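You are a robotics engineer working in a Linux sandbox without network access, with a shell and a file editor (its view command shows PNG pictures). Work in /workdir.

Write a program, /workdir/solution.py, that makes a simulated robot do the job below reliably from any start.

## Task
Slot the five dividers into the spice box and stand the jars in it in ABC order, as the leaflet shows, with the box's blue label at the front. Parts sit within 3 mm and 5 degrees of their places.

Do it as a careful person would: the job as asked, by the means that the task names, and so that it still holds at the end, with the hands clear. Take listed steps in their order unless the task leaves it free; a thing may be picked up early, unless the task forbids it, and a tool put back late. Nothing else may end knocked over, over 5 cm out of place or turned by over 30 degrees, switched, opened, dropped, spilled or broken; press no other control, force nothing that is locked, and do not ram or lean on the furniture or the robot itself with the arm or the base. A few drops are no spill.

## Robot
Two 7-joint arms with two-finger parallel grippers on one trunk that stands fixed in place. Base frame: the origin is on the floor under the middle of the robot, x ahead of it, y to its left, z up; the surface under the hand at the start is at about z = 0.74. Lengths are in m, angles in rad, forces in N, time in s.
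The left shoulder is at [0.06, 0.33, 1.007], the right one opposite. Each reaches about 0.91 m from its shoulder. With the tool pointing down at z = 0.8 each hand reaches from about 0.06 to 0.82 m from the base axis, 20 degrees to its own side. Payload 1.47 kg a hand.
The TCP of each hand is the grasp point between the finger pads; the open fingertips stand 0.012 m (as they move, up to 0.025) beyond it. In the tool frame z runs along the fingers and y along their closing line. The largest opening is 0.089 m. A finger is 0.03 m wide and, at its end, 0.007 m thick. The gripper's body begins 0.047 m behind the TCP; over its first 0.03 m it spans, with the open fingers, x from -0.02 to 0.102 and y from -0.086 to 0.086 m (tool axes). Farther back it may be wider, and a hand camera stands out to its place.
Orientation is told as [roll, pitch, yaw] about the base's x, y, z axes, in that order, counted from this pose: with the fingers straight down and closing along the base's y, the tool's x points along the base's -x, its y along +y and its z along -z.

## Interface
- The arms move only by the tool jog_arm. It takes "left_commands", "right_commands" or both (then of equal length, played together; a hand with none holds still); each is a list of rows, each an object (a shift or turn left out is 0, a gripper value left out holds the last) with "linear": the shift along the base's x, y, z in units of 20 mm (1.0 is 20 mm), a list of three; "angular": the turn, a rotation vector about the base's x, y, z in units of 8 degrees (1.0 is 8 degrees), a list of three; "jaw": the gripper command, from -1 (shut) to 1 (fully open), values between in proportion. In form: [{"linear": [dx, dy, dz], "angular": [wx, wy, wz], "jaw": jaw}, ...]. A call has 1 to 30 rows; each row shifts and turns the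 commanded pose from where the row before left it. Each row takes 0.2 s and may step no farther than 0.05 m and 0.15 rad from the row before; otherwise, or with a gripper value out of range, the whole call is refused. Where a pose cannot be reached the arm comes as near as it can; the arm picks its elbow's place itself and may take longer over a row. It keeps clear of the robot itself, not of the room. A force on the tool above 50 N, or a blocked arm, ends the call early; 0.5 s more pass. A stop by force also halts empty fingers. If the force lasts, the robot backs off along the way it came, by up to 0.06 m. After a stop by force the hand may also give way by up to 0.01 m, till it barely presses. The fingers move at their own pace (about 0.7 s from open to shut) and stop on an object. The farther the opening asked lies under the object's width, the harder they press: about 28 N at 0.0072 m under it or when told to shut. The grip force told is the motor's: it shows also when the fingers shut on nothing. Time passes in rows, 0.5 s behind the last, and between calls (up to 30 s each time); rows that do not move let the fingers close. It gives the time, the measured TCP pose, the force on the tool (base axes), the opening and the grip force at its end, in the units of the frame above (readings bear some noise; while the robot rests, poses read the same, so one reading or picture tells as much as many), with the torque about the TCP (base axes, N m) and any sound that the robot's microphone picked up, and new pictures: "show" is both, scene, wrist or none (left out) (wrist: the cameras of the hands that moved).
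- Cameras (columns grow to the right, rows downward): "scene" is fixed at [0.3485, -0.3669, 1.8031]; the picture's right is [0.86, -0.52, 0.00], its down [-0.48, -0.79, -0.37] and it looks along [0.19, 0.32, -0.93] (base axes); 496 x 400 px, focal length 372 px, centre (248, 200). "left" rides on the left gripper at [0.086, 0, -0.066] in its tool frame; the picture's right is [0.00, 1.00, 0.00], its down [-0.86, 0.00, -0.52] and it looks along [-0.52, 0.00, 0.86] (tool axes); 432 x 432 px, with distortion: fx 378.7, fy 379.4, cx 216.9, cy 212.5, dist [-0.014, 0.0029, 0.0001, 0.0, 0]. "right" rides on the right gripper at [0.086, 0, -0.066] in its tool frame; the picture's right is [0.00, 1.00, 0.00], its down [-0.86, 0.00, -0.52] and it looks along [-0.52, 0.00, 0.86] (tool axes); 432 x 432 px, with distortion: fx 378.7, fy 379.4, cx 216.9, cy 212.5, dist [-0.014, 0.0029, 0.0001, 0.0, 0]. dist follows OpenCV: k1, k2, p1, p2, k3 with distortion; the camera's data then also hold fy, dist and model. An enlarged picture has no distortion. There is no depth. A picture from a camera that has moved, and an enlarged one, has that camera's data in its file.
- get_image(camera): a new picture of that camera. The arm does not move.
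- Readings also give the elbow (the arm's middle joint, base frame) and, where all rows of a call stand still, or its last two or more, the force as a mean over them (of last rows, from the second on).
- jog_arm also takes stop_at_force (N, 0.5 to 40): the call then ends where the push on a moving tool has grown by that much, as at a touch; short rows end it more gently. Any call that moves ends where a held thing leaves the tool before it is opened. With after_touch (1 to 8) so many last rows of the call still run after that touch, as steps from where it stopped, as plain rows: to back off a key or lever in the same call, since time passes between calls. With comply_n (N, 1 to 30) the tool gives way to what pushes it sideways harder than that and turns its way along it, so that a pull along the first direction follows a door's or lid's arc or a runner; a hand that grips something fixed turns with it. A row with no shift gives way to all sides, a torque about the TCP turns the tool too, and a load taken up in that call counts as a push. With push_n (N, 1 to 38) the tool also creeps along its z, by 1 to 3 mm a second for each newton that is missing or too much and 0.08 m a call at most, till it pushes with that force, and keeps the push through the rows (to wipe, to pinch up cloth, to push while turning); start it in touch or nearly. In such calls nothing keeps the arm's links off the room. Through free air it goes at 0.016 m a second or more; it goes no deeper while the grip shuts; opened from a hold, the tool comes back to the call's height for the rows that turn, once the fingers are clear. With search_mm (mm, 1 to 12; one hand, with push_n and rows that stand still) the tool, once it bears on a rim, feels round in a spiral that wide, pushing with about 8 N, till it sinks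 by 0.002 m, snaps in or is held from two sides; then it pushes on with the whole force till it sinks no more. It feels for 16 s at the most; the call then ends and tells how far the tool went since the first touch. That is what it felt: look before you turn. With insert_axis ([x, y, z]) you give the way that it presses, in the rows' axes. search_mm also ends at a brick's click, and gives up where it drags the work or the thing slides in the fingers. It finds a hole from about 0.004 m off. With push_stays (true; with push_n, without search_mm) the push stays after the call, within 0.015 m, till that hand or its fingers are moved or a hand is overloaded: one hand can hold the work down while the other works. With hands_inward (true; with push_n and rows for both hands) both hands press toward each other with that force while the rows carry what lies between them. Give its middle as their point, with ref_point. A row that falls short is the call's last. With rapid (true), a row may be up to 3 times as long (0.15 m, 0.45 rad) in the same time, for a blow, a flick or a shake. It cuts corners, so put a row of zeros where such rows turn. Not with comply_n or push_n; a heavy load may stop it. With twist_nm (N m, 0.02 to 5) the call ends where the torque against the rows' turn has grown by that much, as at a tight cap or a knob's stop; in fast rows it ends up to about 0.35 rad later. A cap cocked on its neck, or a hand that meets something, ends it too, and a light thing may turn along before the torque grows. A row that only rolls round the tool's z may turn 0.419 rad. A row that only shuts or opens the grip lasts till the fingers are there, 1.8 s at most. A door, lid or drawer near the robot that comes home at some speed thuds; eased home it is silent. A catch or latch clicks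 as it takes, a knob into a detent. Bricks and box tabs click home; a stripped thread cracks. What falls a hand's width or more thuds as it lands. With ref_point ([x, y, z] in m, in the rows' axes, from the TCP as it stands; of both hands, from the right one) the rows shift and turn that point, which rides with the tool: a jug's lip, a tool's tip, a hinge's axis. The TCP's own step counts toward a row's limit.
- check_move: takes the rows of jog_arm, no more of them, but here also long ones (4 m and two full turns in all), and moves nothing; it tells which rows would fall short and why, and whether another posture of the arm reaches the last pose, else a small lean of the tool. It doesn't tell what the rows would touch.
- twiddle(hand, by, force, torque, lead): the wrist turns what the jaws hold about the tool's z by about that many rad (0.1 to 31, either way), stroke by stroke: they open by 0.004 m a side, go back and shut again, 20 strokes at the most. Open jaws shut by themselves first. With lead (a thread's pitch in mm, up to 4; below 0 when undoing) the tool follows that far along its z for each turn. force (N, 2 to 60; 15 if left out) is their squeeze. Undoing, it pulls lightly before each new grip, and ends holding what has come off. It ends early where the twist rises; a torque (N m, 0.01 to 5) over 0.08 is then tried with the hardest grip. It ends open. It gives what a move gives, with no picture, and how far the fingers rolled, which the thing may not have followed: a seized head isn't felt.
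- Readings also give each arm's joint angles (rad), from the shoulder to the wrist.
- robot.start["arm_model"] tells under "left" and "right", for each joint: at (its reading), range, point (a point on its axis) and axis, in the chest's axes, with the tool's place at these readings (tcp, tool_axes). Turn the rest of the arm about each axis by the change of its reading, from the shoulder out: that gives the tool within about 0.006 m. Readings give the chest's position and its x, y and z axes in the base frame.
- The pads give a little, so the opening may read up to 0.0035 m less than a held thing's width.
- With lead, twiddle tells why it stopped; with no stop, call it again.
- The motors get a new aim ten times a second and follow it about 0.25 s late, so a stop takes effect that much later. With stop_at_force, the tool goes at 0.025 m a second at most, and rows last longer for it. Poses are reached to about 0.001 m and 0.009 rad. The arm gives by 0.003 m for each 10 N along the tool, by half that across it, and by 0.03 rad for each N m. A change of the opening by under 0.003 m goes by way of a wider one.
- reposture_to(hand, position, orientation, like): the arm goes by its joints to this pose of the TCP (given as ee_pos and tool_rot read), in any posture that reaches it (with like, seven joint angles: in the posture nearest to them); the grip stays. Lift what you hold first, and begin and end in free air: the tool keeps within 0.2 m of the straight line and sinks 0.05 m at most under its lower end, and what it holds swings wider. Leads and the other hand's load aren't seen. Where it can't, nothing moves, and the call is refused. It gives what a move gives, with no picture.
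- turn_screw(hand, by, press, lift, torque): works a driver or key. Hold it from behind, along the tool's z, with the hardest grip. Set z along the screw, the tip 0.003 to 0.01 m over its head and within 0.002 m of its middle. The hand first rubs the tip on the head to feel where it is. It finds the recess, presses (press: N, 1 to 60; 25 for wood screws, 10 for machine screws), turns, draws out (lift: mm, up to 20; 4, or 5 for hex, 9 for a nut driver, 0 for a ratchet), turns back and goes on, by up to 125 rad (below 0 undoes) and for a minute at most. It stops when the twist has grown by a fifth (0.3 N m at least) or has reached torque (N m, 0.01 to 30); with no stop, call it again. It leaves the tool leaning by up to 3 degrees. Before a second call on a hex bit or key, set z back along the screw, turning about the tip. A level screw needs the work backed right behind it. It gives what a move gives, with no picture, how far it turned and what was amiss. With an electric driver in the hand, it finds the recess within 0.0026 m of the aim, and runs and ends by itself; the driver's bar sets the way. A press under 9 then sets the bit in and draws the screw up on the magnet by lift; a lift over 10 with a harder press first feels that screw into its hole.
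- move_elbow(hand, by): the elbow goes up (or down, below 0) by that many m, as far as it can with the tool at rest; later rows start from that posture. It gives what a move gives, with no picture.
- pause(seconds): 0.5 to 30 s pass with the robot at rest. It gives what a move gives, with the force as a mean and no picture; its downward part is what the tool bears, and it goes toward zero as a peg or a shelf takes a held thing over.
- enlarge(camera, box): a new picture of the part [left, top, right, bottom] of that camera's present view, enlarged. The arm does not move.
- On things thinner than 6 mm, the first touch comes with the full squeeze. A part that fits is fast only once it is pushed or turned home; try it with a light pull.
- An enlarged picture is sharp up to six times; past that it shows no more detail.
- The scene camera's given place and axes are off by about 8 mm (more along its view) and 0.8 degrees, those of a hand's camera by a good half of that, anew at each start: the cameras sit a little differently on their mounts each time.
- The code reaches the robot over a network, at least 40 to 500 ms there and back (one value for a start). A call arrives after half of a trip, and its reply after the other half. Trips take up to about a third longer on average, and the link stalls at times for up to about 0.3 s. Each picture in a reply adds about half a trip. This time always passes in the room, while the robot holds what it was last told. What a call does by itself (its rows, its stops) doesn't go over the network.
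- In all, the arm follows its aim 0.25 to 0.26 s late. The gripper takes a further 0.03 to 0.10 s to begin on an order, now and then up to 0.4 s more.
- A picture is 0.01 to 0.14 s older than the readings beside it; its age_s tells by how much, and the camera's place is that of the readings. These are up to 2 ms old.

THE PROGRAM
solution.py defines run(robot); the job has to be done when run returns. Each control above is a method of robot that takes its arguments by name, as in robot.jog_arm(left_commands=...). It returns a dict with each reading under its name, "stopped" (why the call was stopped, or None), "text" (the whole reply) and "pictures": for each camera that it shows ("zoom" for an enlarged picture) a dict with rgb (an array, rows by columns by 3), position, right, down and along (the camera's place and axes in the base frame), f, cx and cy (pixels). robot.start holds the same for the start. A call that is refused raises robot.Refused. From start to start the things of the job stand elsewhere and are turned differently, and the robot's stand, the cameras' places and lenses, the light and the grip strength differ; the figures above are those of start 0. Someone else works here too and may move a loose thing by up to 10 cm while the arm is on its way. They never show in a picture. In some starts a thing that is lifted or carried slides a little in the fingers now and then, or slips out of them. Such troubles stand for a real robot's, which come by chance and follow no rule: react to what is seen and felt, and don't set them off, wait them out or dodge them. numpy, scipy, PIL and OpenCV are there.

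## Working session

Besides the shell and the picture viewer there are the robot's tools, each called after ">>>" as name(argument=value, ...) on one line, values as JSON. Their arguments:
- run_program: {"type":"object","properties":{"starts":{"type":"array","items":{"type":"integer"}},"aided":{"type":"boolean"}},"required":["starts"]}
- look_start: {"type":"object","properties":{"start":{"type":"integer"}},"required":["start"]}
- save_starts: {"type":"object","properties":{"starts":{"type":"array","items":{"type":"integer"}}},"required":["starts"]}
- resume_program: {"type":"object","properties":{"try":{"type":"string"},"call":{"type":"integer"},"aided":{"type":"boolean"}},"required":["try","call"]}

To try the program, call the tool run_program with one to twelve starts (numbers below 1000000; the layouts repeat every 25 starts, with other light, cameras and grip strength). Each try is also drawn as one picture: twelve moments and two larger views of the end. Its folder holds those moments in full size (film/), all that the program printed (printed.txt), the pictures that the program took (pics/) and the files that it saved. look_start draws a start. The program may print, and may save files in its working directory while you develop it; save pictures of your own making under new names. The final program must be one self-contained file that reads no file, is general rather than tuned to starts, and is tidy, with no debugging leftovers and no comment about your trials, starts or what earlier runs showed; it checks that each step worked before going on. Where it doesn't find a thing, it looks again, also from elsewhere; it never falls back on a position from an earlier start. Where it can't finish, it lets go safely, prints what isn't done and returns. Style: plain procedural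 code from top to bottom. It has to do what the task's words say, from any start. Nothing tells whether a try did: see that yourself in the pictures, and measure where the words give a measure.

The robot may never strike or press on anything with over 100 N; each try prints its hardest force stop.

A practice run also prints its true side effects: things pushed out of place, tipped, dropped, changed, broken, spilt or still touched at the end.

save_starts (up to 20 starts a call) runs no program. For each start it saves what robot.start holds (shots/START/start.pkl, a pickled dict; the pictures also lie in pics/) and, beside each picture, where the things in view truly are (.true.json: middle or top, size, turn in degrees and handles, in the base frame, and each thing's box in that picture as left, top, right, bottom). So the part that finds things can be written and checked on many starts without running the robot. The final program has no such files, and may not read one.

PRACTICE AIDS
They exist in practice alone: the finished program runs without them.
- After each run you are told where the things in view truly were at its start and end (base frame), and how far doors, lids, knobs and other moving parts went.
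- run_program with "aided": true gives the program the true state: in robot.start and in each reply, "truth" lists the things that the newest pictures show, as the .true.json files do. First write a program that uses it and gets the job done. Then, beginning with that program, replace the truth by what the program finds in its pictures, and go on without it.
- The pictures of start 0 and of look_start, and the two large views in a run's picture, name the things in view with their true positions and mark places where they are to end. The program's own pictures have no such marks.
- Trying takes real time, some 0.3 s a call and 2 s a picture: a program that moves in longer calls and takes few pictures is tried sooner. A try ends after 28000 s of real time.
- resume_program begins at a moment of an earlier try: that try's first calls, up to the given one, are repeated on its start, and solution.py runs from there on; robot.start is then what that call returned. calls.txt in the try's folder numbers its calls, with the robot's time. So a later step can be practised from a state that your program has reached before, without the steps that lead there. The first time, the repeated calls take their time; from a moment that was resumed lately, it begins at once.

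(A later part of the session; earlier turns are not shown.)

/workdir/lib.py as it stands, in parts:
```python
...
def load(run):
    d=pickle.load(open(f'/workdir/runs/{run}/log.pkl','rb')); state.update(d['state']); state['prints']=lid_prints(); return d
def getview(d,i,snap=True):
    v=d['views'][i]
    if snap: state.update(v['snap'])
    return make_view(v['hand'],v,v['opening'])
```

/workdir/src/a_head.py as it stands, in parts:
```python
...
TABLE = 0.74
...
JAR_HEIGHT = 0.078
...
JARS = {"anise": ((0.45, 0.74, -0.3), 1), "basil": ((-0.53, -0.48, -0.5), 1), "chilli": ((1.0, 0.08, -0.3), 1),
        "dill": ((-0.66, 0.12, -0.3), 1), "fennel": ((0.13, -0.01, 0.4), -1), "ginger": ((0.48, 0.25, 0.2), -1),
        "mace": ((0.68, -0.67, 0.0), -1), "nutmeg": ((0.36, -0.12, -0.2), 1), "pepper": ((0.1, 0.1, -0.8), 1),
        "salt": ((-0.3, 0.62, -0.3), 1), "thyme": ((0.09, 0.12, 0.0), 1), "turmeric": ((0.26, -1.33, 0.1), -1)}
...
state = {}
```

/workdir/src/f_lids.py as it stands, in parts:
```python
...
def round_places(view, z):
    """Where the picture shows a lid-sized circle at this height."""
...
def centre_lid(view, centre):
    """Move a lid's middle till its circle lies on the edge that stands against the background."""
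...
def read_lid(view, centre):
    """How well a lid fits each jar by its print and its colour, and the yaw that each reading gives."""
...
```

```bash
cd /workdir; cat src/j_box.py src/k_div.py src/z_run.py src/e_find.py; cat build.py
```

```text
# ---------------------------------------------------------------- bringing the box to the front

def box_is_handy(box, limit):
    """Whether the left hand reaches all cells, and the right hand all grooves, with the box at this pose."""
    corners = place(box, [(x * 1.5 * PITCH, y * PITCH, 0.92) for x in (-1, 1) for y in (-1, 1)])
    return all(reaches(hand, point, tool_axes(bearing(hand, point)), limit) for hand in SHOULDER for point in corners)


def box_way(start, goal, turning):
    """Poses for sliding the box, which turns within that part of the way (from, to)."""
    turn, poses = wrap(goal[2] - start[2]), []
    marks = [(0.0, 0.0), (turning[0], 0.0), (turning[1], 1.0), (1.0, 1.0)]
    ends = [np.r_[start[:2] + slid * (goal[:2] - start[:2]), start[2] + turned * turn] for slid, turned in marks]
    for a, b in zip(ends, ends[1:]):
        steps = math.ceil(max(np.linalg.norm(b[:2] - a[:2]) / 0.012, abs(b[2] - a[2]) / 0.07))
        poses += [a + (b - a) * (k + 1) / steps for k in range(steps)]
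    return [np.array(start)] + poses


def swept(way):
    return [prism(pose, BOX_HALF, 1.0) for pose in way]


def jars_in_way(way):
    middles = np.array([at_height(pose, 0) for pose in state["jars"].values()])
    distance = gaps(middles, swept(way)) - JAR_RADIUS
    return [name for name, gap in zip(state["jars"], distance) if gap.min() < min(0.012, gap[0] - 0.002)]


def way_is_open(way):
    """Whether the box keeps on the table and off the leaflet and the dividers' rack."""
    rim = np.concatenate([place(pose, box_outline()[0][::5] * [1.06, 1.06, 0]) for pose in way[2:]])
    stubs = [(x, y, 0) for x in np.linspace(-0.088, 0.088, 9) for y in (-0.092, 0.092)]
    stubs += [(x * (0.118 if abs(k) == 1 else 0.09), k * RACK_PITCH, 0) for x in (-1, 1) for k in range(-2, 3)]
    distance = gaps(place(state["rack"], stubs), swept(way)).min(0)
    clear_of_rack = distance.min() > min(0.012, distance[0] - 0.002) and distance[-1] > 0.025
    return clear_of_rack and on_map(state["surface"], rim).all()


def plan_wall_grasp(way):
    """The hand and the grasp on a wall that can follow the box along this way, or None."""
    prisms = [jar_prism(pose) for name, pose in state["jars"].items() if name not in jars_in_way(way)] + [FAR_AWAY]
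    best = (FULL_STRETCH, None)
    for hand in SHOULDER:
        for side, flip in itertools.product(np.arange(4) * math.pi / 2, (-1, 1)):
            wall = toward(side) * np.r_[BOX_HALF - BOX_WALL / 2, 0]
            grasp = at_height(wall, BOX_RIM + 0.003), tool_axes(side + flip * math.pi / 2)
            tools = [on_thing(pose, grasp) for pose in way] + [on_thing(way[k], grasp, 0.1) for k in (0, -1)]
            strain = max(np.linalg.norm(wrist_span(hand, *tool)) for tool in tools)
            if strain < best[0] and all(reaches(hand, *tool, FULL_STRETCH) for tool in tools):
                if all(room(tool, DIVIDER_OPENING, prisms) > 0.005 for tool in tools[:len(way):3] + tools[-3:]):
                    best = (strain, (hand, grasp))
    return best[1]


def plan_slide():
    """The way for the box to a handy place that has the fewest jars in it, with the hand and the grasp."""
    start, options = state["box"], []
    for x, y in itertools.product(np.arange(0.41, 0.6, 0.015), np.arange(-0.14, 0.14, 0.015)):
        goal = np.array([x, y, BOX_FRONT_YAW])
        if box_is_handy(goal, EASY_STRETCH):
            for turning in ((0, 1), (0, 0), (0.5, 0.5), (0.5, 1), (1, 1)):
                way = box_way(start, goal, turning)
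                cost = len(jars_in_way(way)) + 3 * np.linalg.norm(goal[:2] - start[:2]) + 0.002 * len(way)
                options.append((cost, way))
    for _, way in sorted(options, key=lambda option: option[0]):
        hold = plan_wall_grasp(way) if way_is_open(way) else None
        if hold is not None:
            return way, *hold
    raise RuntimeError("there is no room to bring the box to the front")


def slide_box(way, hand, grasp):
    """Take the box by a wall and slide it along the way."""
    use(hand)
    tool = on_thing(way[0], grasp)
    over_wall = not travel(hand, shifted(tool, 0.07 * UP), opening=DIVIDER_OPENING)
    rim = at_height(state["box"], 0.0), rotation(state["box"][2] * UP)
    seen = over_wall and seen_shift(look(hand), rim_model(), rim, tool[1][:, 1], 0.002) is not None
    if seen and not move(hand, [tool], 0.05, stop_at_force=5.0):
        set_opening(hand, 0.0)
        if holds(hand, BOX_WALL):
            if not move(hand, [on_thing(pose, grasp, 0.0015) for pose in way] + [on_thing(way[-1], grasp)], rest=1):
                state["box"] = way[-1]
    withdraw(hand, DIVIDER_OPENING)
    measure_box(hand)


def bring_box_to_front():
    """Slide the box to where the hands reach into it, with its label toward the robot."""
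    for _ in range(14):
        if box_is_handy(state["box"], EASY_STRETCH + 0.008) and abs(wrap(state["box"][2] - BOX_FRONT_YAW)) < 0.07:
            return
        way, hand, grasp = plan_slide()
        in_way = jars_in_way(way)
        note('slide', way[0].round(3), way[-1].round(3), len(way), hand, grasp[0].round(3), in_way)  #dbg
        if in_way:
            set_aside(in_way[0], swept(way))
        else:
            slide_box(way, hand, grasp)
    raise RuntimeError("the box could not be brought to the front")


# ---------------------------------------------------------------- handling dividers

def standing(pose, top):
    """The pose (middle, axes) of a divider that stands at this x, y and yaw with its top at this height."""
    return at_height(pose, top - DIVIDER_HEIGHT / 2), rotation(pose[2] * UP)


def plan_handover(giver, grip, taker, new_grip):
    """A pose in the air at which one hand holds a divider across its height and the other gets at its top."""
    for swing in (0.0, 0.35, -0.35, 0.7, -0.7):
        side = toward(SIDE[taker] * math.pi / 2 + swing)
        face, top = unit(UP - side), unit(UP + side)
        pose = MEETING_POINT, np.stack([np.cross(face, top), face, top], 1)
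        tools = (giver, on_part(pose, grip)), (taker, on_part(pose, new_grip))
        if all(reaches(hand, *tool) and abs(wrist_angle(hand, *tool)) < 2.2 for hand, tool in tools):
            return pose
    return None


def ways_into(model, groove, prisms):
    """For each hand and grip that gets a divider into its grooves: the effort, its pose there and the handover."""
    ways, grips = {}, model["grips"]
    for cost, hand, number, seat in ways_to_grip(model, standing(groove, BOX_RIM), prisms):
        if grips[number]["along"] == 0:
            ways[hand, number] = cost + 0.1 * (hand == "left"), seat, None
    for (taker, new_number), (cost, seat, _) in sorted(ways.items(), key=lambda way: -way[1][0]):
        for number, grip in enumerate(grips):
            if grip["width"] == DIVIDER_HEIGHT and 0.05 < abs(grip["along"]) < model["half"][0]:
                meeting = plan_handover(other(taker), grip, taker, grips[new_number])
                if meeting is not None:
                    ways[other(taker), number] = cost + 5 * abs(grip["along"]), seat, (meeting, grips[new_number])
    return ways


def measure_divider(key):
    """Look at a divider in the rack from above and note its pose; gives whether it stands there."""
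    guess = state["racked"][key]
    facing = wrap(2 * (guess[2] - bearing("right", guess))) / 2
    for wrist in (facing, 0.0):
        views = look_at("right", at_height(guess, RACKED_TOP), 0.27, wrist)
        pose = fit_outline(views, guess, divider_outline(RACK_ORDER[key])) if views else None
        if pose is not None:
            note('divider', key, pose.round(4), (1000 * (pose - guess)).round(1))  #dbg
            state["racked"][key] = pose
            return True
    return False


def hand_over(giver, grip, meeting, new_grip):
    """Pass the held divider to the other hand; gives whether that holds it."""
    taker, held, tool = other(giver), on_part(meeting, grip), on_part(meeting, new_grip)
    there = not (travel(giver, held, TURNING_HEIGHT, 0.15) or settle(giver, held, 0.001, 3))
    if there and holds(giver, grip["width"]) and not travel(taker, backed(tool, 0.07), opening=DIVIDER_OPENING):
        look(taker)  #dbg
        if not (move(taker, [tool], 0.05, stop_at_force=5.0) or settle(taker, tool, 0.001, 3)):
            set_opening(taker, 0.0)
            note('handed', reading(taker, 'gripper_width'), reading(taker, 'wrist_force'), reading(giver, 'gripper_width'), reading(giver, 'wrist_force'))  #dbg
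            look(taker)  #dbg
            if holds(taker, DIVIDER_THICK):
                set_opening(giver, grip["opening"])
                move(giver, [backed(held, 0.08)], 0.08)
                park(giver)
                return True
        set_opening(taker, DIVIDER_OPENING)
        move(taker, [backed(tool, 0.08)], 0.08)
    note('NO HANDOVER')  #dbg
    park(taker)
    return False


def wiggle(hand, yaw, along, across, push):
    """Bear down lightly with the held divider while it goes to and fro along itself and a little across."""
    phase = np.linspace(0, 2 * math.pi, 31)
    path = np.c_[along * np.arcsin(np.sin(phase)) / (math.pi / 2), across, np.zeros(31)]
    rows = [row(step) for step in np.diff(place((0, 0, yaw), path), axis=0)]
    stopped = jog(hand, rows, push_n=push, insert_axis=[0.0, 0.0, -1.0])
    state["aim"][hand] = tool_pose(hand)
    return stopped


def lower_divider(hand, grip, seat):
    """Bring the held divider over the box, feel for its grooves and work it down; gives whether it went in."""
    tool, yaw = on_part(seat, grip), angle_of(seat[1][:, 0])
    above = shifted(tool, (DIVIDER_HEIGHT + 0.01) * UP)
    if travel(hand, shifted(tool, DIVIDER_LIFT * UP), tool[0][2] + DIVIDER_LIFT, 0.15):
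        return False
    look(hand)  #dbg
    if move(hand, [above], 0.06, rest=1) or settle(hand, above, 0.001, 3):
        return False
    move(hand, [shifted(tool, (DIVIDER_HEIGHT - 0.006) * UP)], 0.015, stop_at_force=0.6)
    aside, weave = np.r_[0, np.ones(29), 0], np.sin(np.linspace(0, 6 * math.pi, 31))
    sweeps, height = [0.0, 0.001, -0.001, 0.0, 0.002, -0.002], DIVIDER_HEIGHT
    for _ in range(12):
        before, height = height, tool_pose(hand)[0][2] - tool[0][2]
        note('lowered', (1000 * (tool_pose(hand)[0] - tool[0]) @ seat[1]).round(1), np.degrees(turn_between(tool[1], tool_pose(hand)[1])).round(2), reading(hand, 'wrist_force'), reading(hand, 'ft_torque'))  #dbg
        if height < (0.003 if before - height > 0.0005 else 0.012) or not holds(hand, DIVIDER_THICK):
            break
        if height < DIVIDER_HEIGHT - 0.005:
            wiggle(hand, yaw, 0.001, 0.001 * weave, 3.0 if before - height > 0.0005 else 7.0)
        elif sweeps:
            wiggle(hand, yaw, 0.003 if len(sweeps) > 3 else 0.0045, sweeps.pop(0) * aside, 1.0)
    return height < 0.012 and holds(hand, DIVIDER_THICK)


def press_divider(hand, kind, groove):
    """Press a divider home near both its ends with the shut fingers; gives whether its top lies at its height."""
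    heights = []
    heading = groove[2] + math.pi * (abs(wrap(groove[2] - heading_and_lean(tool_pose(hand)[1])[0])) > math.pi / 2)
    for end in (1, -1):
        top = place(groove, (end * (DIVIDER_LENGTH[kind] / 2 - 0.027), 0.0, BOX_RIM + fingertip(0.0)))
        travel(hand, (top + 0.018 * UP, tool_axes(heading)), 0.845, opening=0.0)
        move(hand, [(top - 0.005 * UP, tool_axes(heading))], 0.02, stop_at_force=8.0)
        heights.append(tool_pose(hand)[0][2] - top[2])
    note('pressed', (1000 * np.array(heights)).round(1))  #dbg
    return max(np.abs(heights)) < 0.0025


def move_divider(model, key, pose, groove):
    """Take a divider from this pose toward its grooves; gives the hand that put it in, or None if it's elsewhere."""
    prisms = obstacles(key)
    onward = ways_into(model, groove, prisms)
    plan = plan_pick(model, pose, prisms, onward) or plan_pick(model, pose, thinner(prisms, 0.004), onward)
    if plan is None:
        make_room(key, pose[0], [prism(np.r_[pose[0][:2], angle_of(pose[1][:, 0])], (model["half"][0], 0), 1.0, 0.06)])
        state["let go at"] = pose[0]
        return None
    hand, number, pose, rest = plan
    _, seat, handover = onward.get((hand, number), (0.0, None, None))
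    note('move divider', hand, number, model["grips"][number]["along"], model["grips"][number]["up"], 'rest' * (rest is not None), 'handover' * (handover is not None))  #dbg
    if handover:
        use(other(hand))
    grip = take_part(hand, model, pose, model["grips"][number], DIVIDER_LIFT)
    if grip is None:
        return None
    if handover and hand_over(hand, grip, *handover):
        hand, grip, handover = other(hand), handover[1], None
    if not (rest or handover) and lower_divider(hand, grip, seat):
        withdraw(hand, grip["opening"])
        return hand
    note('NOT IN', reading(hand, 'gripper_width'), tool_pose(hand)[0])  #dbg
    rests = resting_poses(hand, model, grip, grip["up"], pose[0], prisms)
    put_part_down(hand, grip, ([rest] if rest else list(itertools.islice(rests, 2))) + [pose])
    return None


def fit_divider(kind, spot):
    """Take a divider of this kind from the rack and slot it into its grooves; if it ends elsewhere, fetch it there."""
    model = divider_model(kind)
    key = min((k for k in state["racked"] if RACK_ORDER[k] == kind),
              key=lambda k: np.linalg.norm(state["racked"][k][:2] - SHOULDER["right"][:2]))
    state["let go at"] = state["racked"][key]
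    for attempt in range(8):
        measure_box("right")
        if attempt == 0 and measure_divider(key):
            pose = standing(state["racked"][key], RACKED_TOP)
        else:
            pose = find_part(model, key, state["let go at"])
        if pose[1][2, 2] < -0.7:
            pose = pose[0], pose[1] * [1, -1, -1]
        groove = combine(state["box"], spot)
        hand = move_divider(model, key, pose, groove)
        if hand and (press_divider(hand, kind, groove) or press_divider(hand, kind, groove)):
            del state["racked"][key]
            state["fitted"].append((kind, spot))
            return
    raise RuntimeError(f"a {kind} divider could not be fitted")


# ---------------------------------------------------------------- the job

def give_up(why):
    """Say what is left to do, and set down what the hands may still hold."""
    jars = [name for name in JARS if not in_place(name, 0.0025)]
    print(f"Not done, as {why}. Dividers left: {len(GROOVES) - len(state['fitted'])}. Jars left: {jars}.")
    note("Not done:", why)  #dbg
    for hand in SHOULDER:
        if reading(hand, "grip_force") > 5 and reading(hand, "gripper_width") > 0.002:
            point, axes = state["aim"][hand] = tool_pose(hand)
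            move(hand, [(at_height(point, TABLE), axes)], 0.025, stop_at_force=2.0)
            withdraw(hand, min(reading(hand, "gripper_width") + 0.012, FULL_OPENING))


def run(robot):
    state.clear()
    state.update(robot=robot, reply=robot.start, prints=lid_prints(), jars={}, racked={}, fitted=[], failed=[])
    state["aim"] = {hand: tool_pose(hand) for hand in SHOULDER}
    state["mount"] = {hand: np.zeros(7) for hand in SHOULDER}
    state["table shade"] = {}
    state["heights"] = np.full(table_grid(0).shape[:2], TABLE)
    state["sides"] = -MAP_HALF[1], MAP_HALF[1]
    try:
        survey()
        bring_box_to_front()
        for kind, spot in GROOVES:
            fit_divider(kind, spot)
        stand_jars()
    except (RuntimeError, ValueError, robot.Refused) as why:
        give_up(why)
    for hand in SHOULDER:
        park(hand)
# ---------------------------------------------------------------- finding the box and the dividers

def table_grid(z):
    return grid_points(MAP_HALF, MAP_PIXEL, z) + MAP_MIDDLE


def wood_map(views, z):
    """1 where all views show wood at this height, -1 where one does not, 0 where none looks."""
    seen_any, denied = False, False
    for view in views:
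        shades, seen = shades_at(view, table_grid(z))
        seen_any, denied = seen_any | seen, denied | (seen & ~is_wood(shades))
    return (seen_any - 2.0 * denied).astype(np.float32)


def best_match(field, pattern):
    """The pose at which a pattern, a function of its own x and y, fits the map best, and how well (up to 1)."""
    best = (-2.0, None)
    for yaw in np.radians(np.arange(-180, 0, 3)):
        x, y, _ = np.abs(local((0, 0, yaw), grid_points((0.18, 0.18), MAP_PIXEL, 0))).transpose(2, 0, 1)
        kernel = pattern(x, y).astype(np.float32)
        scores = cv2.filter2D(field, -1, kernel / np.abs(kernel).sum(), borderType=cv2.BORDER_CONSTANT)
        if scores.max() > best[0]:
            best = (scores.max(), np.r_[table_grid(0).reshape(-1, 3)[scores.argmax(), :2], yaw])
    return best


def box_pattern(x, y):
    outside = np.maximum(x - BOX_HALF[0], y - BOX_HALF[1])
    return np.select([outside < -0.014, outside < 0, outside < 0.014], [0.1, 1, -1])


def rack_pattern(x, y):
    body = np.maximum(x - 0.072, y - 0.083)
    stubs = np.maximum(x - DIVIDER_LENGTH["long"] / 2, np.abs(y - RACK_PITCH) - 0.005)
    return np.select([body < 0, stubs < 0, (body < 0.05) & (x > 0.09) | (body < 0.015) & (y > 0.083)], [0.4, 4, -0.7])


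def outline(half, z, end_span, side_span, count):
    """Points and outward normals on the ends and sides of a level rectangle, within the spans from its middle."""
    points, normals = [], []
    for sign in (1, -1):
        for t in np.r_[np.linspace(*end_span, count), -np.linspace(*end_span, count)]:
            points.append((sign * half[0], t, z))
            normals.append((sign, 0, 0))
        for t in np.r_[np.linspace(*side_span, count), -np.linspace(*side_span, count)]:
            points.append((t, sign * half[1], z))
            normals.append((0, sign, 0))
    return np.array(points), np.array(normals, float)


def box_outline():
    return outline(BOX_HALF, BOX_RIM, (0.003, 0.088), (0.003, 0.117), 16)


def divider_outline(kind):
    half = DIVIDER_LENGTH[kind] / 2
    return outline((half, DIVIDER_THICK / 2), RACKED_TOP, (0.0002, 0.0008), (0.078, half - 0.004), 5)


def wood_edges(view, pose, shape, reach):
    """Where the wood ends near each point of an outline whose side face is turned away from the camera.

    Gives the points' indices, the edges' pixels and the outward directions in the picture.
    """
    points, normals = place(pose, shape[0]), place((0, 0, pose[2]), shape[1])
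    pixels = project(view, points)
    along = unit(project(view, points + 0.001 * np.cross(normals, UP)) - pixels)
    outward = np.c_[-along[:, 1], along[:, 0]]
    scale = ((project(view, points + 0.001 * normals) - pixels) * outward).sum(1) / 0.001
    outward *= np.sign(scale)[:, None]
    steps = np.arange(-1, 1.001, 1 / 48) * (reach * np.median(np.abs(scale)) + 2.5)
    lines = pixels[:, None] + steps[:, None] * outward[:, None]
    rgb = sum(sample(view["rgb"], lines + k * along[:, None]) for k in (-1, 0, 1)) / 3
    table = state["table shade"][view["hand"]]
    warmth = rgb @ [math.exp(-table[0]), -0.5, -0.5 * math.exp(-table[1])]
    fall = -gaussian_filter1d(warmth, 0.7 / (steps[1] - steps[0]), order=1, mode="nearest")
    index, peak = np.arange(len(points)), fall.argmax(1)
    weight = np.maximum(fall - 0.5 * fall.max(1, keepdims=True), 0) * (np.abs(steps - steps[peak, None]) < 2)
    edge = (weight * steps).sum(1) / (weight.sum(1) + 1e-9)
    inner, outer = (np.abs(steps - edge[:, None] - side).argmin(1) for side in (-2.5, 2.5))
    good = (((camera(view)[0] - points) * normals).sum(1) < 0.004) & (sample(view["clear"], lines).min(1) > 0.99)
    good &= is_wood(shade(rgb[index, inner]) - table) & (warmth[index, outer] < 0.55 * warmth[index, inner])
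    return index[good], (pixels + edge[:, None] * outward)[good], outward[good]


def edge_errors(views, edges, pose, shape, mount=None):
    return np.concatenate([((project(view, place(pose, shape[0][index]), mount) - pixels) * outward).sum(1)
                           for view, (index, pixels, outward) in zip(views, edges)])


def fit_outline(views, pose, shape, reaches_in_turn=(0.008, 0.003, 0.0015)):
    """Move a pose till its outline lies on the wood's edges; None unless both an end and a side bear it out."""
    start = np.array(pose, float)
    for reach in reaches_in_turn:
        edges = [wood_edges(view, pose, shape, reach) for view in views]
        pose = least_squares(lambda p: np.r_[edge_errors(views, edges, p, shape), (p - start) * (30, 30, 3)],
                             pose, loss="soft_l1", f_scale=0.4, x_scale=0.001).x
    close = np.abs(edge_errors(views, edges, pose, shape)) < 3.0
    normals = np.concatenate([shape[1][index] for index, _, _ in edges])[close]
    return pose if np.abs(normals).sum(0)[:2].min() >= 0.12 * len(shape[0]) and close.mean() > 0.6 else None


def calibrate(hand, views, pose, box_known):
    """Fit how the camera sits on its mount, and the box's pose, to the box's rim in several views.

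    Gives the pose and the share of the edges that agree with it.
    """
    shape, start = box_outline(), np.array(pose, float)
    weights = np.r_[np.full(3, 2e4 if box_known else 1.0), np.full(7, 60.0)]
    for reach in (0.014, 0.006, 0.002, 0.0015):
        edges = [wood_edges(view, pose, shape, reach) for view in views]

        def errors(x):
            found = edge_errors(views, edges, x[:3], shape, x[3:10]) + x[10]
            return np.r_[found, (x[:10] - np.r_[start, np.zeros(7)]) * weights, 3 * x[10]]

        fit = least_squares(errors, np.r_[pose, state["mount"][hand], 0.0], loss="soft_l1", f_scale=0.3, x_scale=0.001)
        pose, state["mount"][hand] = fit.x[:3], fit.x[3:10]
    state['dbg']=fit  #dbg
    return pose, (np.abs(fit.fun[:-11]) < 0.7).sum() / max(len(fit.fun) - 11, 50 * len(views))


import glob,sys
src=''.join(open(f).read() for f in sorted(glob.glob('/workdir/src/[a-z]_*.py')))
if 'final' in sys.argv:
    src=''.join(l for l in src.splitlines(True) if not l.rstrip().endswith('#dbg')).rstrip()+'\n'
else:
    src+=''.join(open(f).read() for f in sys.argv[1:])+open('/workdir/src/dbg.py').read()
compile(src,'solution.py','exec'); open('/workdir/solution.py','w').write(src); print(len(src.splitlines()),'lines')
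```

```bash
cd /workdir; cat lib.py; cat > t43.py <<'E'
import pickle,numpy as np
R=pickle.load(open('lids.pkl','rb'))
print(len(R))
for name in sorted({r[3] for r in R}):
    t=[r for r in R if r[3]==name and r[4]]; f=[r for r in R if r[3]==name and r[4] is False]
    q=lambda a:np.percentile(a,[0,1,5,25,50]).round(2) if len(a) else None
    print(name,len(t),'fit',q([r[5] for r in t]),'peak',q([r[6] for r in t]))
    print('     false',len(f),[(round(r[5],2),round(r[6],2)) for r in sorted(f,key=lambda r:-r[5])[:8]])
E
python t43.py
```

```text
import glob,sys,os
_src=''.join(open(f).read() for f in sorted(glob.glob('/workdir/'+os.environ.get('SRC','src')+'/[a-z]_*.py')))
exec(compile(_src,'src','exec'))
import pickle
def logs(pattern):
    return {int(f.split('_start')[1].split('/')[0]):pickle.load(open(f,'rb')) for f in sorted(glob.glob(f'/workdir/runs/{pattern}/log.pkl'))}
note=lambda *a:print(*a)
def load(run):
    d=pickle.load(open(f'/workdir/runs/{run}/log.pkl','rb')); state.update(d['state']); state['prints']=lid_prints(); return d
def getview(d,i,snap=True):
    v=d['views'][i]
    if snap: state.update(v['snap'])
    return make_view(v['hand'],v,v['opening'])
3109
anise 309 fit [0.49 0.77 0.87 0.9  0.92] peak [0.49 0.77 0.87 0.91 0.93]
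     false 1 [(0.53, 0.53)]
basil 311 fit [0.59 0.87 0.88 0.92 0.94] peak [0.7  0.87 0.89 0.92 0.94]
     false 0 []
chilli 266 fit [0.8  0.84 0.87 0.9  0.93] peak [0.82 0.84 0.87 0.92 0.93]
     false 1 [(0.45, 0.45)]
dill 346 fit [0.73 0.81 0.87 0.92 0.94] peak [0.73 0.82 0.87 0.92 0.94]
     false 0 []
fennel 261 fit [0.5  0.77 0.84 0.89 0.92] peak [0.5  0.77 0.85 0.89 0.92]
     false 5 [(0.57, 0.58), (0.47, 0.5), (0.46, 0.53), (0.46, 0.46), (0.46, 0.46)]
ginger 319 fit [0.49 0.79 0.83 0.86 0.89] peak [0.49 0.79 0.83 0.86 0.89]
     false 1 [(0.51, 0.52)]
mace 188 fit [0.66 0.73 0.75 0.81 0.86] peak [0.76 0.8  0.82 0.86 0.89]
     false 1 [(0.45, 0.46)]
nutmeg 177 fit [0.57 0.79 0.86 0.89 0.92] peak [0.57 0.82 0.88 0.91 0.93]
     false 143 [(0.63, 0.63), (0.62, 0.62), (0.61, 0.61), (0.61, 0.61), (0.61, 0.63), (0.61, 0.61), (0.61, 0.61), (0.6, 0.6)]
pepper 224 fit [0.49 0.54 0.85 0.89 0.91] peak [0.49 0.54 0.85 0.9  0.92]
     false 7 [(0.58, 0.58), (0.54, 0.54), (0.53, 0.53), (0.47, 0.47), (0.47, 0.47), (0.47, 0.47), (0.46, 0.46)]
salt 210 fit [0.79 0.79 0.84 0.86 0.89] peak [0.83 0.83 0.86 0.89 0.9 ]
     false 0 []
thyme 26 fit [0.85 0.86 0.87 0.89 0.92] peak [0.85 0.86 0.87 0.89 0.92]
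     false 0 []
turmeric 8 fit [0.79 0.79 0.81 0.88 0.91] peak [0.82 0.82 0.84 0.9  0.91]
     false 0 []
```

```bash
cd /workdir; ls runs | cut -d_ -f1 | uniq -c | tr '\n' ' '; cat > t44.py <<'E'
from lib import *
import lib
from multiprocessing import Pool
cv2.setNumThreads(1)
def one(f):
    try: d=load(f[5:])
    except Exception as e: return f,None
    best={}; near={}
    for i,w in enumerate(d['views']):
        tag=w['tag']
        if not (tag.startswith('survey') or 'survey' in tag or i<20): continue
        if i<6: continue
        if i>18: break
        v=getview(d,i); state['mount']=d['state']['mount']; state['table shade']=d['state']['table shade']
        for c in round_places(v,TABLE+JAR_HEIGHT):
            c=centre_lid(v,c); fits,yaws=read_lid(v,c); b=fits.argmax()
            if fits[b]<0.5: continue
            n=list(JARS)[b]; best[n]=max(best.get(n,(0,0)),(round(float(state['dbg'][0][b]),2),round(float(fits[b]),2)))
    return f,best
if __name__=='__main__':
    fs=[f for f in sorted(glob.glob('runs/0[23]*_start*')) if os.path.exists(f+'/log.pkl')]
    for f,b in Pool(2).imap(one,fs):
        if b: print(f,len(b),sorted((v,k) for k,v in b.items())[:2])
E
timeout 550 python t44.py 2>&1 | tail -70
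```

```text
      1 002       1 004       1 005       1 006       1 007       1 008       1 009       1 010       4 011       8 012       1 013       4 014       1 015       4 016      12 017       1 018       1 019       1 020       1 021       6 022      12 023       6 024       4 025       1 026       2 027       6 028       8 029       1 030       4 031       1 032       1 033       8 034 runs/021_start112 1 [((0.92, 0.92), 'ginger')]
runs/022_start200 2 [((0.86, 0.86), 'dill'), ((0.9, 0.9), 'ginger')]
runs/022_start201 5 [((0.87, 0.87), 'ginger'), ((0.88, 0.88), 'pepper')]
runs/022_start209 4 [((0.86, 0.86), 'thyme'), ((0.88, 0.88), 'dill')]
runs/022_start210 4 [((0.9, 0.88), 'dill'), ((0.9, 0.9), 'ginger')]
runs/022_start211 5 [((0.87, 0.87), 'ginger'), ((0.9, 0.9), 'pepper')]
runs/022_start218 3 [((0.86, 0.86), 'pepper'), ((0.91, 0.91), 'dill')]
runs/023_start309 5 [((0.89, 0.89), 'ginger'), ((0.9, 0.9), 'thyme')]
runs/023_start310 4 [((0.88, 0.88), 'thyme'), ((0.9, 0.9), 'ginger')]
runs/023_start311 3 [((0.55, 0.53), 'nutmeg'), ((0.83, 0.83), 'dill')]
runs/023_start313 3 [((0.9, 0.84), 'salt'), ((0.93, 0.93), 'pepper')]
runs/023_start314 4 [((0.84, 0.84), 'ginger'), ((0.89, 0.89), 'pepper')]
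runs/023_start315 2 [((0.88, 0.88), 'pepper'), ((0.91, 0.91), 'dill')]
runs/023_start316 3 [((0.85, 0.85), 'dill'), ((0.85, 0.85), 'ginger')]
runs/023_start319 4 [((0.87, 0.87), 'pepper'), ((0.9, 0.9), 'thyme')]
runs/023_start320 2 [((0.88, 0.88), 'pepper'), ((0.95, 0.95), 'dill')]
runs/023_start321 3 [((0.87, 0.87), 'ginger'), ((0.87, 0.87), 'pepper')]
runs/023_start322 3 [((0.89, 0.89), 'ginger'), ((0.9, 0.9), 'pepper')]
runs/023_start323 3 [((0.85, 0.85), 'ginger'), ((0.86, 0.86), 'pepper')]
runs/024_start225 2 [((0.9, 0.9), 'dill'), ((0.91, 0.91), 'ginger')]
runs/024_start226 4 [((0.84, 0.84), 'pepper'), ((0.89, 0.85), 'salt')]
runs/024_start227 5 [((0.53, 0.52), 'nutmeg'), ((0.87, 0.87), 'basil')]
runs/024_start228 3 [((0.88, 0.88), 'ginger'), ((0.92, 0.92), 'dill')]
runs/024_start235 4 [((0.89, 0.89), 'thyme'), ((0.9, 0.9), 'ginger')]
runs/024_start240 2 [((0.91, 0.9), 'dill'), ((0.93, 0.93), 'pepper')]
runs/025_start313 3 [((0.9, 0.84), 'salt'), ((0.93, 0.93), 'pepper')]
runs/025_start319 4 [((0.87, 0.87), 'pepper'), ((0.89, 0.89), 'thyme')]
runs/025_start321 3 [((0.87, 0.87), 'ginger'), ((0.87, 0.87), 'pepper')]
runs/025_start322 3 [((0.88, 0.88), 'ginger'), ((0.9, 0.9), 'pepper')]
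runs/026_start313 3 [((0.9, 0.84), 'salt'), ((0.93, 0.93), 'pepper')]
runs/027_start402 4 [((0.53, 0.51), 'nutmeg'), ((0.85, 0.85), 'dill')]
runs/027_start403 3 [((0.8, 0.8), 'pepper'), ((0.88, 0.88), 'ginger')]
runs/028_start404 3 [((0.9, 0.9), 'ginger'), ((0.91, 0.91), 'dill')]
runs/028_start405 2 [((0.92, 0.92), 'ginger'), ((0.95, 0.95), 'dill')]
runs/028_start406 3 [((0.9, 0.9), 'ginger'), ((0.9, 0.9), 'pepper')]
runs/028_start407 3 [((0.85, 0.85), 'ginger'), ((0.89, 0.89), 'pepper')]
runs/028_start408 4 [((0.53, 0.53), 'nutmeg'), ((0.88, 0.88), 'salt')]
runs/028_start409 6 [((0.9, 0.9), 'pepper'), ((0.9, 0.9), 'thyme')]
runs/029_start410 4 [((0.87, 0.86), 'thyme'), ((0.91, 0.91), 'pepper')]
runs/029_start411 2 [((0.79, 0.78), 'dill'), ((0.87, 0.87), 'ginger')]
runs/029_start412 3 [((0.89, 0.89), 'salt'), ((0.91, 0.91), 'dill')]
runs/029_start413 6 [((0.86, 0.86), 'ginger'), ((0.9, 0.9), 'basil')]
runs/029_start414 4 [((0.85, 0.85), 'ginger'), ((0.88, 0.88), 'pepper')]
runs/029_start415 2 [((0.84, 0.84), 'dill'), ((0.91, 0.91), 'pepper')]
runs/029_start416 3 [((0.86, 0.86), 'ginger'), ((0.89, 0.89), 'dill')]
runs/029_start417 5 [((0.88, 0.87), 'salt'), ((0.89, 0.89), 'thyme')]
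runs/030_start412 11 [((0.89, 0.89), 'mace'), ((0.89, 0.89), 'turmeric')]
runs/031_start418 3 [((0.85, 0.85), 'ginger'), ((0.86, 0.86), 'pepper')]
runs/031_start419 3 [((0.87, 0.87), 'thyme'), ((0.93, 0.93), 'dill')]
runs/031_start420 2 [((0.92, 0.88), 'dill'), ((0.93, 0.93), 'pepper')]
runs/031_start421 3 [((0.86, 0.86), 'pepper'), ((0.94, 0.94), 'ginger')]
runs/033_start421 1 [((0.94, 0.94), 'ginger')]
runs/034_start422 3 [((0.89, 0.89), 'ginger'), ((0.89, 0.89), 'pepper')]
runs/034_start423 4 [((0.84, 0.84), 'ginger'), ((0.86, 0.86), 'dill')]
runs/034_start424 3 [((0.86, 0.86), 'ginger'), ((0.88, 0.88), 'dill')]
runs/034_start425 2 [((0.87, 0.87), 'dill'), ((0.89, 0.89), 'ginger')]
runs/034_start426 5 [((0.83, 0.83), 'pepper'), ((0.89, 0.89), 'anise')]
runs/034_start433 4 [((0.52, 0.52), 'nutmeg'), ((0.89, 0.89), 'salt')]
runs/034_start440 2 [((0.91, 0.91), 'pepper'), ((0.95, 0.95), 'dill')]
runs/034_start442 8 [((0.87, 0.87), 'anise'), ((0.91, 0.91), 'ginger')]
```

```bash
cd /workdir; cat src/dbg.py; sed -n 150,200p runs/034_start442/calls.txt | cut -c1-220; cat rec.sh; cat summ.py
```

```text
import pickle
import time as _time
LOG = {'views': [], 'calls': []}
def note(*a):
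    line = f"[{state['reply']['time_s']:.0f} c{len(LOG['calls'])} v{len(LOG['views'])}] " + ' '.join(str(x) for x in a)
    open('notes.txt', 'a').write(line + '\n')
def keep(hand, p, held):
    p = dict(p); p.update(hand=hand, held=held, opening=reading(hand, 'gripper_width'), tool=tool_pose(hand), q=reading(hand, 'joint angles'), time=state['reply']['time_s'], tag=sys._getframe(2).f_code.co_name + '<' + sys._getframe(3).f_code.co_name, snap=snapshot())
    LOG['views'].append(p)
def snapshot():
    import copy
    return copy.deepcopy({k: v for k, v in state.items() if k not in ('robot', 'reply', 'prints', 'heights', 'surface')})
class Proxy:
    def __init__(s, r): s.r = r; s.Refused = r.Refused; s.start = r.start
    def __getattr__(s, n):
        def f(**k):
            out = getattr(s.r, n)(**k)
            LOG['calls'].append((n, k, {a: b for a, b in out.items() if a != 'pictures'}))
            if out.get('stopped') and 'as much as was asked' not in out['stopped']: note('  STOP', n, out['stopped'][:110])
            return out
        return f
import sys
_run = run
def run(robot):
    np.set_printoptions(suppress=True, linewidth=200)
    t0 = _time.time()
    try:
        _run(Proxy(robot))
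    finally:
        LOG['state'] = {k: v for k, v in state.items() if k not in ('robot', 'reply', 'prints')}
        pickle.dump(LOG, open('log.pkl', 'wb'))
        note('real time', round(_time.time() - t0))
150 395.6 s get_image
151 399.8 s jog_arm
152 399.9 s get_image
153 413.4 s jog_arm
154 418.3 s jog_arm
155 418.5 s get_image
156 422.6 s jog_arm
157 423.7 s jog_arm
158 424.9 s jog_arm
159 426.6 s jog_arm
160 426.8 s get_image
161 429.7 s jog_arm
162 436.3 s jog_arm
163 437.1 s jog_arm
164 441.1 s jog_arm
165 443.0 s jog_arm
166 444.1 s jog_arm
167 446.3 s jog_arm
168 452.4 s jog_arm
169 456.8 s jog_arm
170 457.0 s get_image
171 460.1 s jog_arm
172 460.2 s get_image
173 463.1 s jog_arm
174 464.2 s jog_arm
175 465.7 s jog_arm
176 468.3 s jog_arm
177 471.0 s jog_arm
178 471.1 s get_image
179 475.6 s jog_arm
180 476.6 s jog_arm
181 478.5 s jog_arm
182 479.6 s jog_arm
183 481.8 s jog_arm
184 482.1 s get_image
185 488.6 s jog_arm
186 489.6 s jog_arm
187 494.4 s jog_arm
188 494.6 s get_image
189 498.2 s jog_arm
190 499.3 s jog_arm
191 505.9 s jog_arm
192 507.6 s jog_arm
193 508.8 s jog_arm
194 511.2 s jog_arm
195 517.7 s jog_arm
196 520.8 s reposture_to
197 524.0 s jog_arm
198 524.1 s get_image
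199 525.2 s jog_arm
200 525.4 s get_image
grep -v -E "settle|straighten|lowered|\] box |\] set |stood|gripped" runs/$1/notes.txt | sed -e 's/array//g' | awk '/TRUE/{t=$0; sub(/.*TRUE/,"T",t); next} /located/{sub(/\(\(.*/,""); print $0, t; t=""; next} {print}' | cut -c1-150
import sys,glob,re
for f in sorted(glob.glob(f'/workdir/runs/{sys.argv[1]}*/notes.txt')):
    L=open(f).read().splitlines(); c=lambda w:sum(w in l for l in L)
    print(f.split('/')[-2],{w:c(w) for w in ('DROP right','DROP left','left the tool','LOST','NOT IN','handed','NO HAND','right jar','make room','located','missed','REFUSED') if c(w)},'|',L[-2][:110],'|',L[-1][-15:])
    for l in L:
        if 'STOP' in l and 'left the tool' not in l or 'NO HAND' in l or 'Not done' in l: print('    ',l[:170])
```

```bash
cd /workdir; cat > t45.py <<'E'
import pickle,numpy as np,glob
d=pickle.load(open('runs/034_start442/log.pkl','rb'))
for i,(n,k,o) in enumerate(d['calls']):
    if 145<=i<=198 and n!='get_image': print(i,n,[h for h in k if 'commands' in h],np.round(o['right_ee_pos'],2),np.round(o['right_tool_rot'],1),np.round(o['right_joint angles'],1),np.round(o['right_elbow'],2),(o['stopped'] or '')[:30])
for f in sorted(glob.glob('runs/0[23][0-9]_start*/log.pkl'))[-40:]:
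    d=pickle.load(open(f,'rb'))
    e=[(min(o[h+'_elbow'][2] for n,k,o in d['calls'] if h+'_elbow' in o)) for h in ('left','right')]
    q=[(max(abs(o[h+'_joint angles'][2]) for n,k,o in d['calls'] if h+'_elbow' in o)) for h in ('left','right')]
    print(f[5:17],np.round(e,2),np.round(q,1),end=' | ')
E
python t45.py
```

```text
145 jog_arm ['right_commands'] [ 0.28 -0.51  1.05] [0.  0.  2.4] [-0.5 -0.7 -0.1  2.4 -0.1  1.4  0.1] [-0.07 -0.27  1.27] 
146 jog_arm ['left_commands'] [ 0.28 -0.51  1.05] [0.  0.  2.4] [-0.5 -0.7 -0.1  2.4 -0.1  1.4  0.1] [-0.07 -0.27  1.27] 
148 jog_arm ['left_commands'] [ 0.28 -0.51  1.05] [0.  0.  2.4] [-0.5 -0.7 -0.1  2.4 -0.1  1.4  0.1] [-0.07 -0.27  1.27] 
150 jog_arm ['left_commands'] [ 0.28 -0.51  1.05] [0.  0.  2.4] [-0.5 -0.7 -0.1  2.4 -0.1  1.4  0.1] [-0.07 -0.27  1.27] 
152 jog_arm ['left_commands'] [ 0.28 -0.51  1.05] [0.  0.  2.4] [-0.5 -0.7 -0.1  2.4 -0.1  1.4  0.1] [-0.07 -0.27  1.27] 
153 jog_arm ['right_commands'] [0.26 0.03 0.82] [0.  0.7 3. ] [-0.3 -1.   1.7  2.5  0.7  0.6  1.1] [-0.17 -0.21  1.15] 
155 jog_arm ['right_commands'] [0.3  0.03 0.77] [0.  0.7 3. ] [-0.7 -0.8  2.   2.5  0.2  0.3  1.4] [-0.09 -0.15  1.19] 
156 jog_arm ['right_commands'] [0.3  0.03 0.77] [0.  0.7 3. ] [-0.7 -0.8  2.   2.5  0.2  0.3  1.4] [-0.09 -0.15  1.19] 
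157 jog_arm ['right_commands'] [0.3  0.03 0.77] [0.  0.7 3. ] [-0.7 -0.8  2.   2.5  0.2  0.3  1.4] [-0.09 -0.15  1.2 ] 
158 jog_arm ['right_commands'] [0.3  0.03 0.77] [-0.   0.7  3. ] [-0.7 -0.8  2.   2.5  0.2  0.3  1.4] [-0.09 -0.15  1.2 ] 
160 jog_arm ['right_commands'] [0.3  0.03 0.86] [-0.   0.7  3. ] [-0.4 -0.7  1.6  2.5  0.1  0.5  1.4] [-0.1  -0.21  1.23] 
161 jog_arm ['right_commands'] [ 0.38 -0.01  0.9 ] [ 0.  -0.9 -1.6] [-1.5 -0.8  2.3  1.5 -0.1  1.8 -0.8] [ 0.09 -0.09  1.18] 
162 jog_arm ['right_commands'] [ 0.38 -0.01  0.9 ] [ 0.  -0.9 -1.6] [-1.5 -0.8  2.3  1.5 -0.1  1.8 -0.8] [ 0.09 -0.09  1.18] 
163 jog_arm ['right_commands'] [ 0.38 -0.01  0.82] [ 0.  -0.9 -1.6] [-1.6 -0.9  2.4  1.5  0.   1.6 -0.8] [ 0.1  -0.07  1.15] 
164 jog_arm ['right_commands'] [ 0.38 -0.01  0.81] [ 0.  -0.9 -1.6] [-1.6 -0.9  2.4  1.5  0.   1.6 -0.8] [ 0.1  -0.07  1.15] stopped in row 6 (right hand):
165 jog_arm ['right_commands'] [ 0.38 -0.01  0.81] [ 0.  -0.9 -1.6] [-1.6 -0.9  2.4  1.5  0.   1.6 -0.8] [ 0.1  -0.07  1.15] 
166 jog_arm ['right_commands'] [ 0.38 -0.01  0.89] [ 0.  -0.9 -1.6] [-1.5 -0.8  2.3  1.5 -0.   1.7 -0.8] [ 0.09 -0.09  1.18] 
167 jog_arm ['right_commands'] [ 0.29 -0.48  1.04] [0.  0.  2.6] [-2.2  1.4  2.4  2.3 -0.8  2.   1. ] [-0.07 -0.58  1.1 ] stopped in row 28 (right hand)
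168 jog_arm ['left_commands'] [ 0.29 -0.48  1.04] [0.  0.  2.6] [-2.2  1.4  2.4  2.3 -0.8  2.   1. ] [-0.07 -0.58  1.1 ] 
170 jog_arm ['left_commands'] [ 0.29 -0.48  1.04] [0.  0.  2.6] [-2.2  1.4  2.4  2.3 -0.8  2.   1. ] [-0.07 -0.58  1.1 ] 
172 jog_arm ['left_commands'] [ 0.29 -0.48  1.04] [0.  0.  2.6] [-2.2  1.4  2.4  2.3 -0.8  2.   1. ] [-0.07 -0.58  1.1 ] 
173 jog_arm ['left_commands'] [ 0.29 -0.48  1.04] [0.  0.  2.6] [-2.2  1.4  2.4  2.3 -0.8  2.   1. ] [-0.07 -0.58  1.1 ] 
174 jog_arm ['left_commands'] [ 0.29 -0.48  1.04] [0.  0.  2.6] [-2.2  1.4  2.4  2.3 -0.8  2.   1. ] [-0.07 -0.58  1.1 ] 
175 jog_arm ['left_commands'] [ 0.29 -0.48  1.04] [0.  0.  2.6] [-2.2  1.4  2.4  2.3 -0.8  2.   1. ] [-0.07 -0.58  1.1 ] 
176 jog_arm ['left_commands'] [ 0.29 -0.48  1.04] [0.  0.  2.6] [-2.2  1.4  2.4  2.3 -0.8  2.   1. ] [-0.07 -0.58  1.1 ] 
178 jog_arm ['left_commands'] [ 0.29 -0.48  1.04] [0.  0.  2.6] [-2.2  1.4  2.4  2.3 -0.8  2.   1. ] [-0.07 -0.58  1.1 ] 
179 jog_arm ['left_commands'] [ 0.29 -0.48  1.04] [0.  0.  2.6] [-2.2  1.4  2.4  2.3 -0.8  2.   1. ] [-0.07 -0.58  1.1 ] 
180 jog_arm ['left_commands'] [ 0.29 -0.48  1.04] [0.  0.  2.6] [-2.2  1.4  2.4  2.3 -0.8  2.   1. ] [-0.07 -0.58  1.1 ] stopped in row 6 (left hand): 
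181 jog_arm ['left_commands'] [ 0.29 -0.48  1.04] [0.  0.  2.6] [-2.2  1.4  2.4  2.3 -0.8  2.   1. ] [-0.07 -0.58  1.1 ] 
182 jog_arm ['left_commands'] [ 0.29 -0.48  1.04] [0.  0.  2.6] [-2.2  1.4  2.4  2.3 -0.8  2.   1. ] [-0.07 -0.58  1.1 ] 
184 jog_arm ['left_commands'] [ 0.29 -0.48  1.04] [0.  0.  2.6] [-2.2  1.4  2.4  2.4 -0.8  2.   1. ] [-0.07 -0.58  1.1 ] 
185 jog_arm ['right_commands'] [ 0.29 -0.48  1.04] [0.  0.  2.6] [-2.2  1.4  2.4  2.3 -0.8  2.   1. ] [-0.07 -0.58  1.11] stopped in row 2 (right hand):
186 jog_arm ['right_commands'] [0.48 0.   0.86] [ 0.   0.  -1.5] [-0.4  1.2  1.6  1.8 -1.2  1.5 -0.3] [ 0.33 -0.4   1.12] 
188 jog_arm ['right_commands'] [0.48 0.   0.79] [ 0.   0.  -1.5] [-0.4  1.3  1.5  1.9 -1.3  1.4 -0.2] [ 0.34 -0.39  1.09] 
189 jog_arm ['right_commands'] [0.48 0.   0.79] [ 0.   0.  -1.5] [-0.4  1.3  1.5  1.9 -1.3  1.4 -0.2] [ 0.34 -0.4   1.09] 
190 jog_arm ['right_commands'] [ 0.46 -0.09  0.8 ] [-0.   0.  -0.2] [-0.7  1.3  1.6  2.1 -1.4  1.4 -1.6] [ 0.3  -0.48  1.07] 
191 jog_arm ['right_commands'] [ 0.48 -0.09  0.8 ] [-0.  0. -0.] [-0.7  1.4  1.6  2.1 -1.4  1.5 -1.8] [ 0.3  -0.48  1.07] 
192 jog_arm ['right_commands'] [ 0.48 -0.09  0.79] [-0.  0. -0.] [-0.7  1.4  1.6  2.1 -1.4  1.5 -1.8] [ 0.3  -0.48  1.07] 
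193 jog_arm ['right_commands'] [ 0.48 -0.09  0.89] [-0.  0. -0.] [-0.7  1.3  1.7  2.  -1.2  1.6 -1.8] [ 0.3  -0.48  1.1 ] 
194 jog_arm ['right_commands'] [ 0.5  -0.25  1.05] [-0.   0.  -3.1] [-1.3  0.7  1.9  1.9 -0.6  1.5  0.7] [ 0.15 -0.48  1.25] 
195 reposture_to [] [ 0.5  -0.25  1.05] [0.  0.  3.1] [ 0.1 -0.1  0.   1.9  0.   1.3  0.2] [ 0.08 -0.33  1.3 ] 
196 jog_arm ['right_commands'] [0.46 0.   1.01] [ 0.   0.5 -2.4] [ 0.5 -0.2  0.2  2.3  0.1  0.5 -0.1] [ 0.05 -0.33  1.31] 
198 jog_arm ['right_commands'] [ 0.46 -0.    1.01] [ 0.   0.5 -2.4] [ 0.5 -0.2  0.2  2.3  0.1  0.5 -0.1] [ 0.05 -0.33  1.31] 
024_start227 [1.23 1.13] [0.7 1.8] | 024_start228 [1.21 1.13] [0.8 2. ] | 024_start235 [1.22 1.18] [0.8 1.2] | 024_start240 [1.17 1.17] [2.2 2. ] | 025_start313 [1.19 1.21] [2.  1.2] | 025_start319 [1.19 1.17] [2.2 1.6] | 025_start321 [1.19 1.18] [0.6 1.2] | 025_start322 [1.17 1.23] [0.9 1.1] | 026_start313 [1.13 1.17] [2.  2.7] | 027_start402 [1.1 1.1] [2.  2.7] | 027_start403 [1.09 1.1 ] [2.2 2.7] | 028_start404 [1.07 1.04] [2.1 1.9] | 028_start405 [1.06 1.18] [2.  1.9] | 028_start406 [1.08 1.16] [2.4 2. ] | 028_start407 [1.13 1.14] [1.2 2. ] | 028_start408 [1.1  1.16] [1.5 2. ] | 028_start409 [1.05 1.07] [2.7 2.5] | 029_start410 [1.12 1.07] [2.4 2.7] | 029_start411 [1.08 1.17] [2.  1.8] | 029_start412 [0.98 1.09] [2.2 2. ] | 029_start413 [1.19 1.2 ] [0.9 2.2] | 029_start414 [1.1  1.12] [2.  1.9] | 029_start415 [1.09 1.04] [1.1 2.1] | 029_start416 [1.07 1.1 ] [1.2 2.3] | 029_start417 [1.08 1.07] [2.4 2.7] | 030_start412 [1.09 1.14] [2.4 2.2] | 031_start418 [1.12 1.13] [0.8 2.2] | 031_start419 [0.99 1.16] [2.  1.7] | 031_start420 [1.18 1.18] [2.2 2. ] | 031_start421 [1.19 1.2 ] [0.8 1.2] | 032_start420 [1.17 1.22] [0.8 0.7] | 033_start421 [1.22 1.11] [0.8 1.5] | 034_start422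 [1.11 1.14] [2.2 1.9] | 034_start423 [1.09 1.14] [2.1 2.3] | 034_start424 [1.12 1.14] [1. 2.] | 034_start425 [1.1  1.07] [2.3 2.7] | 034_start426 [1.11 1.07] [1.3 2.7] | 034_start433 [1.12 1.14] [2.  1.1] | 034_start440 [1.09 1.05] [0.9 1.8] | 034_start442 [1.1  1.07] [2.5 2.5] | 
```

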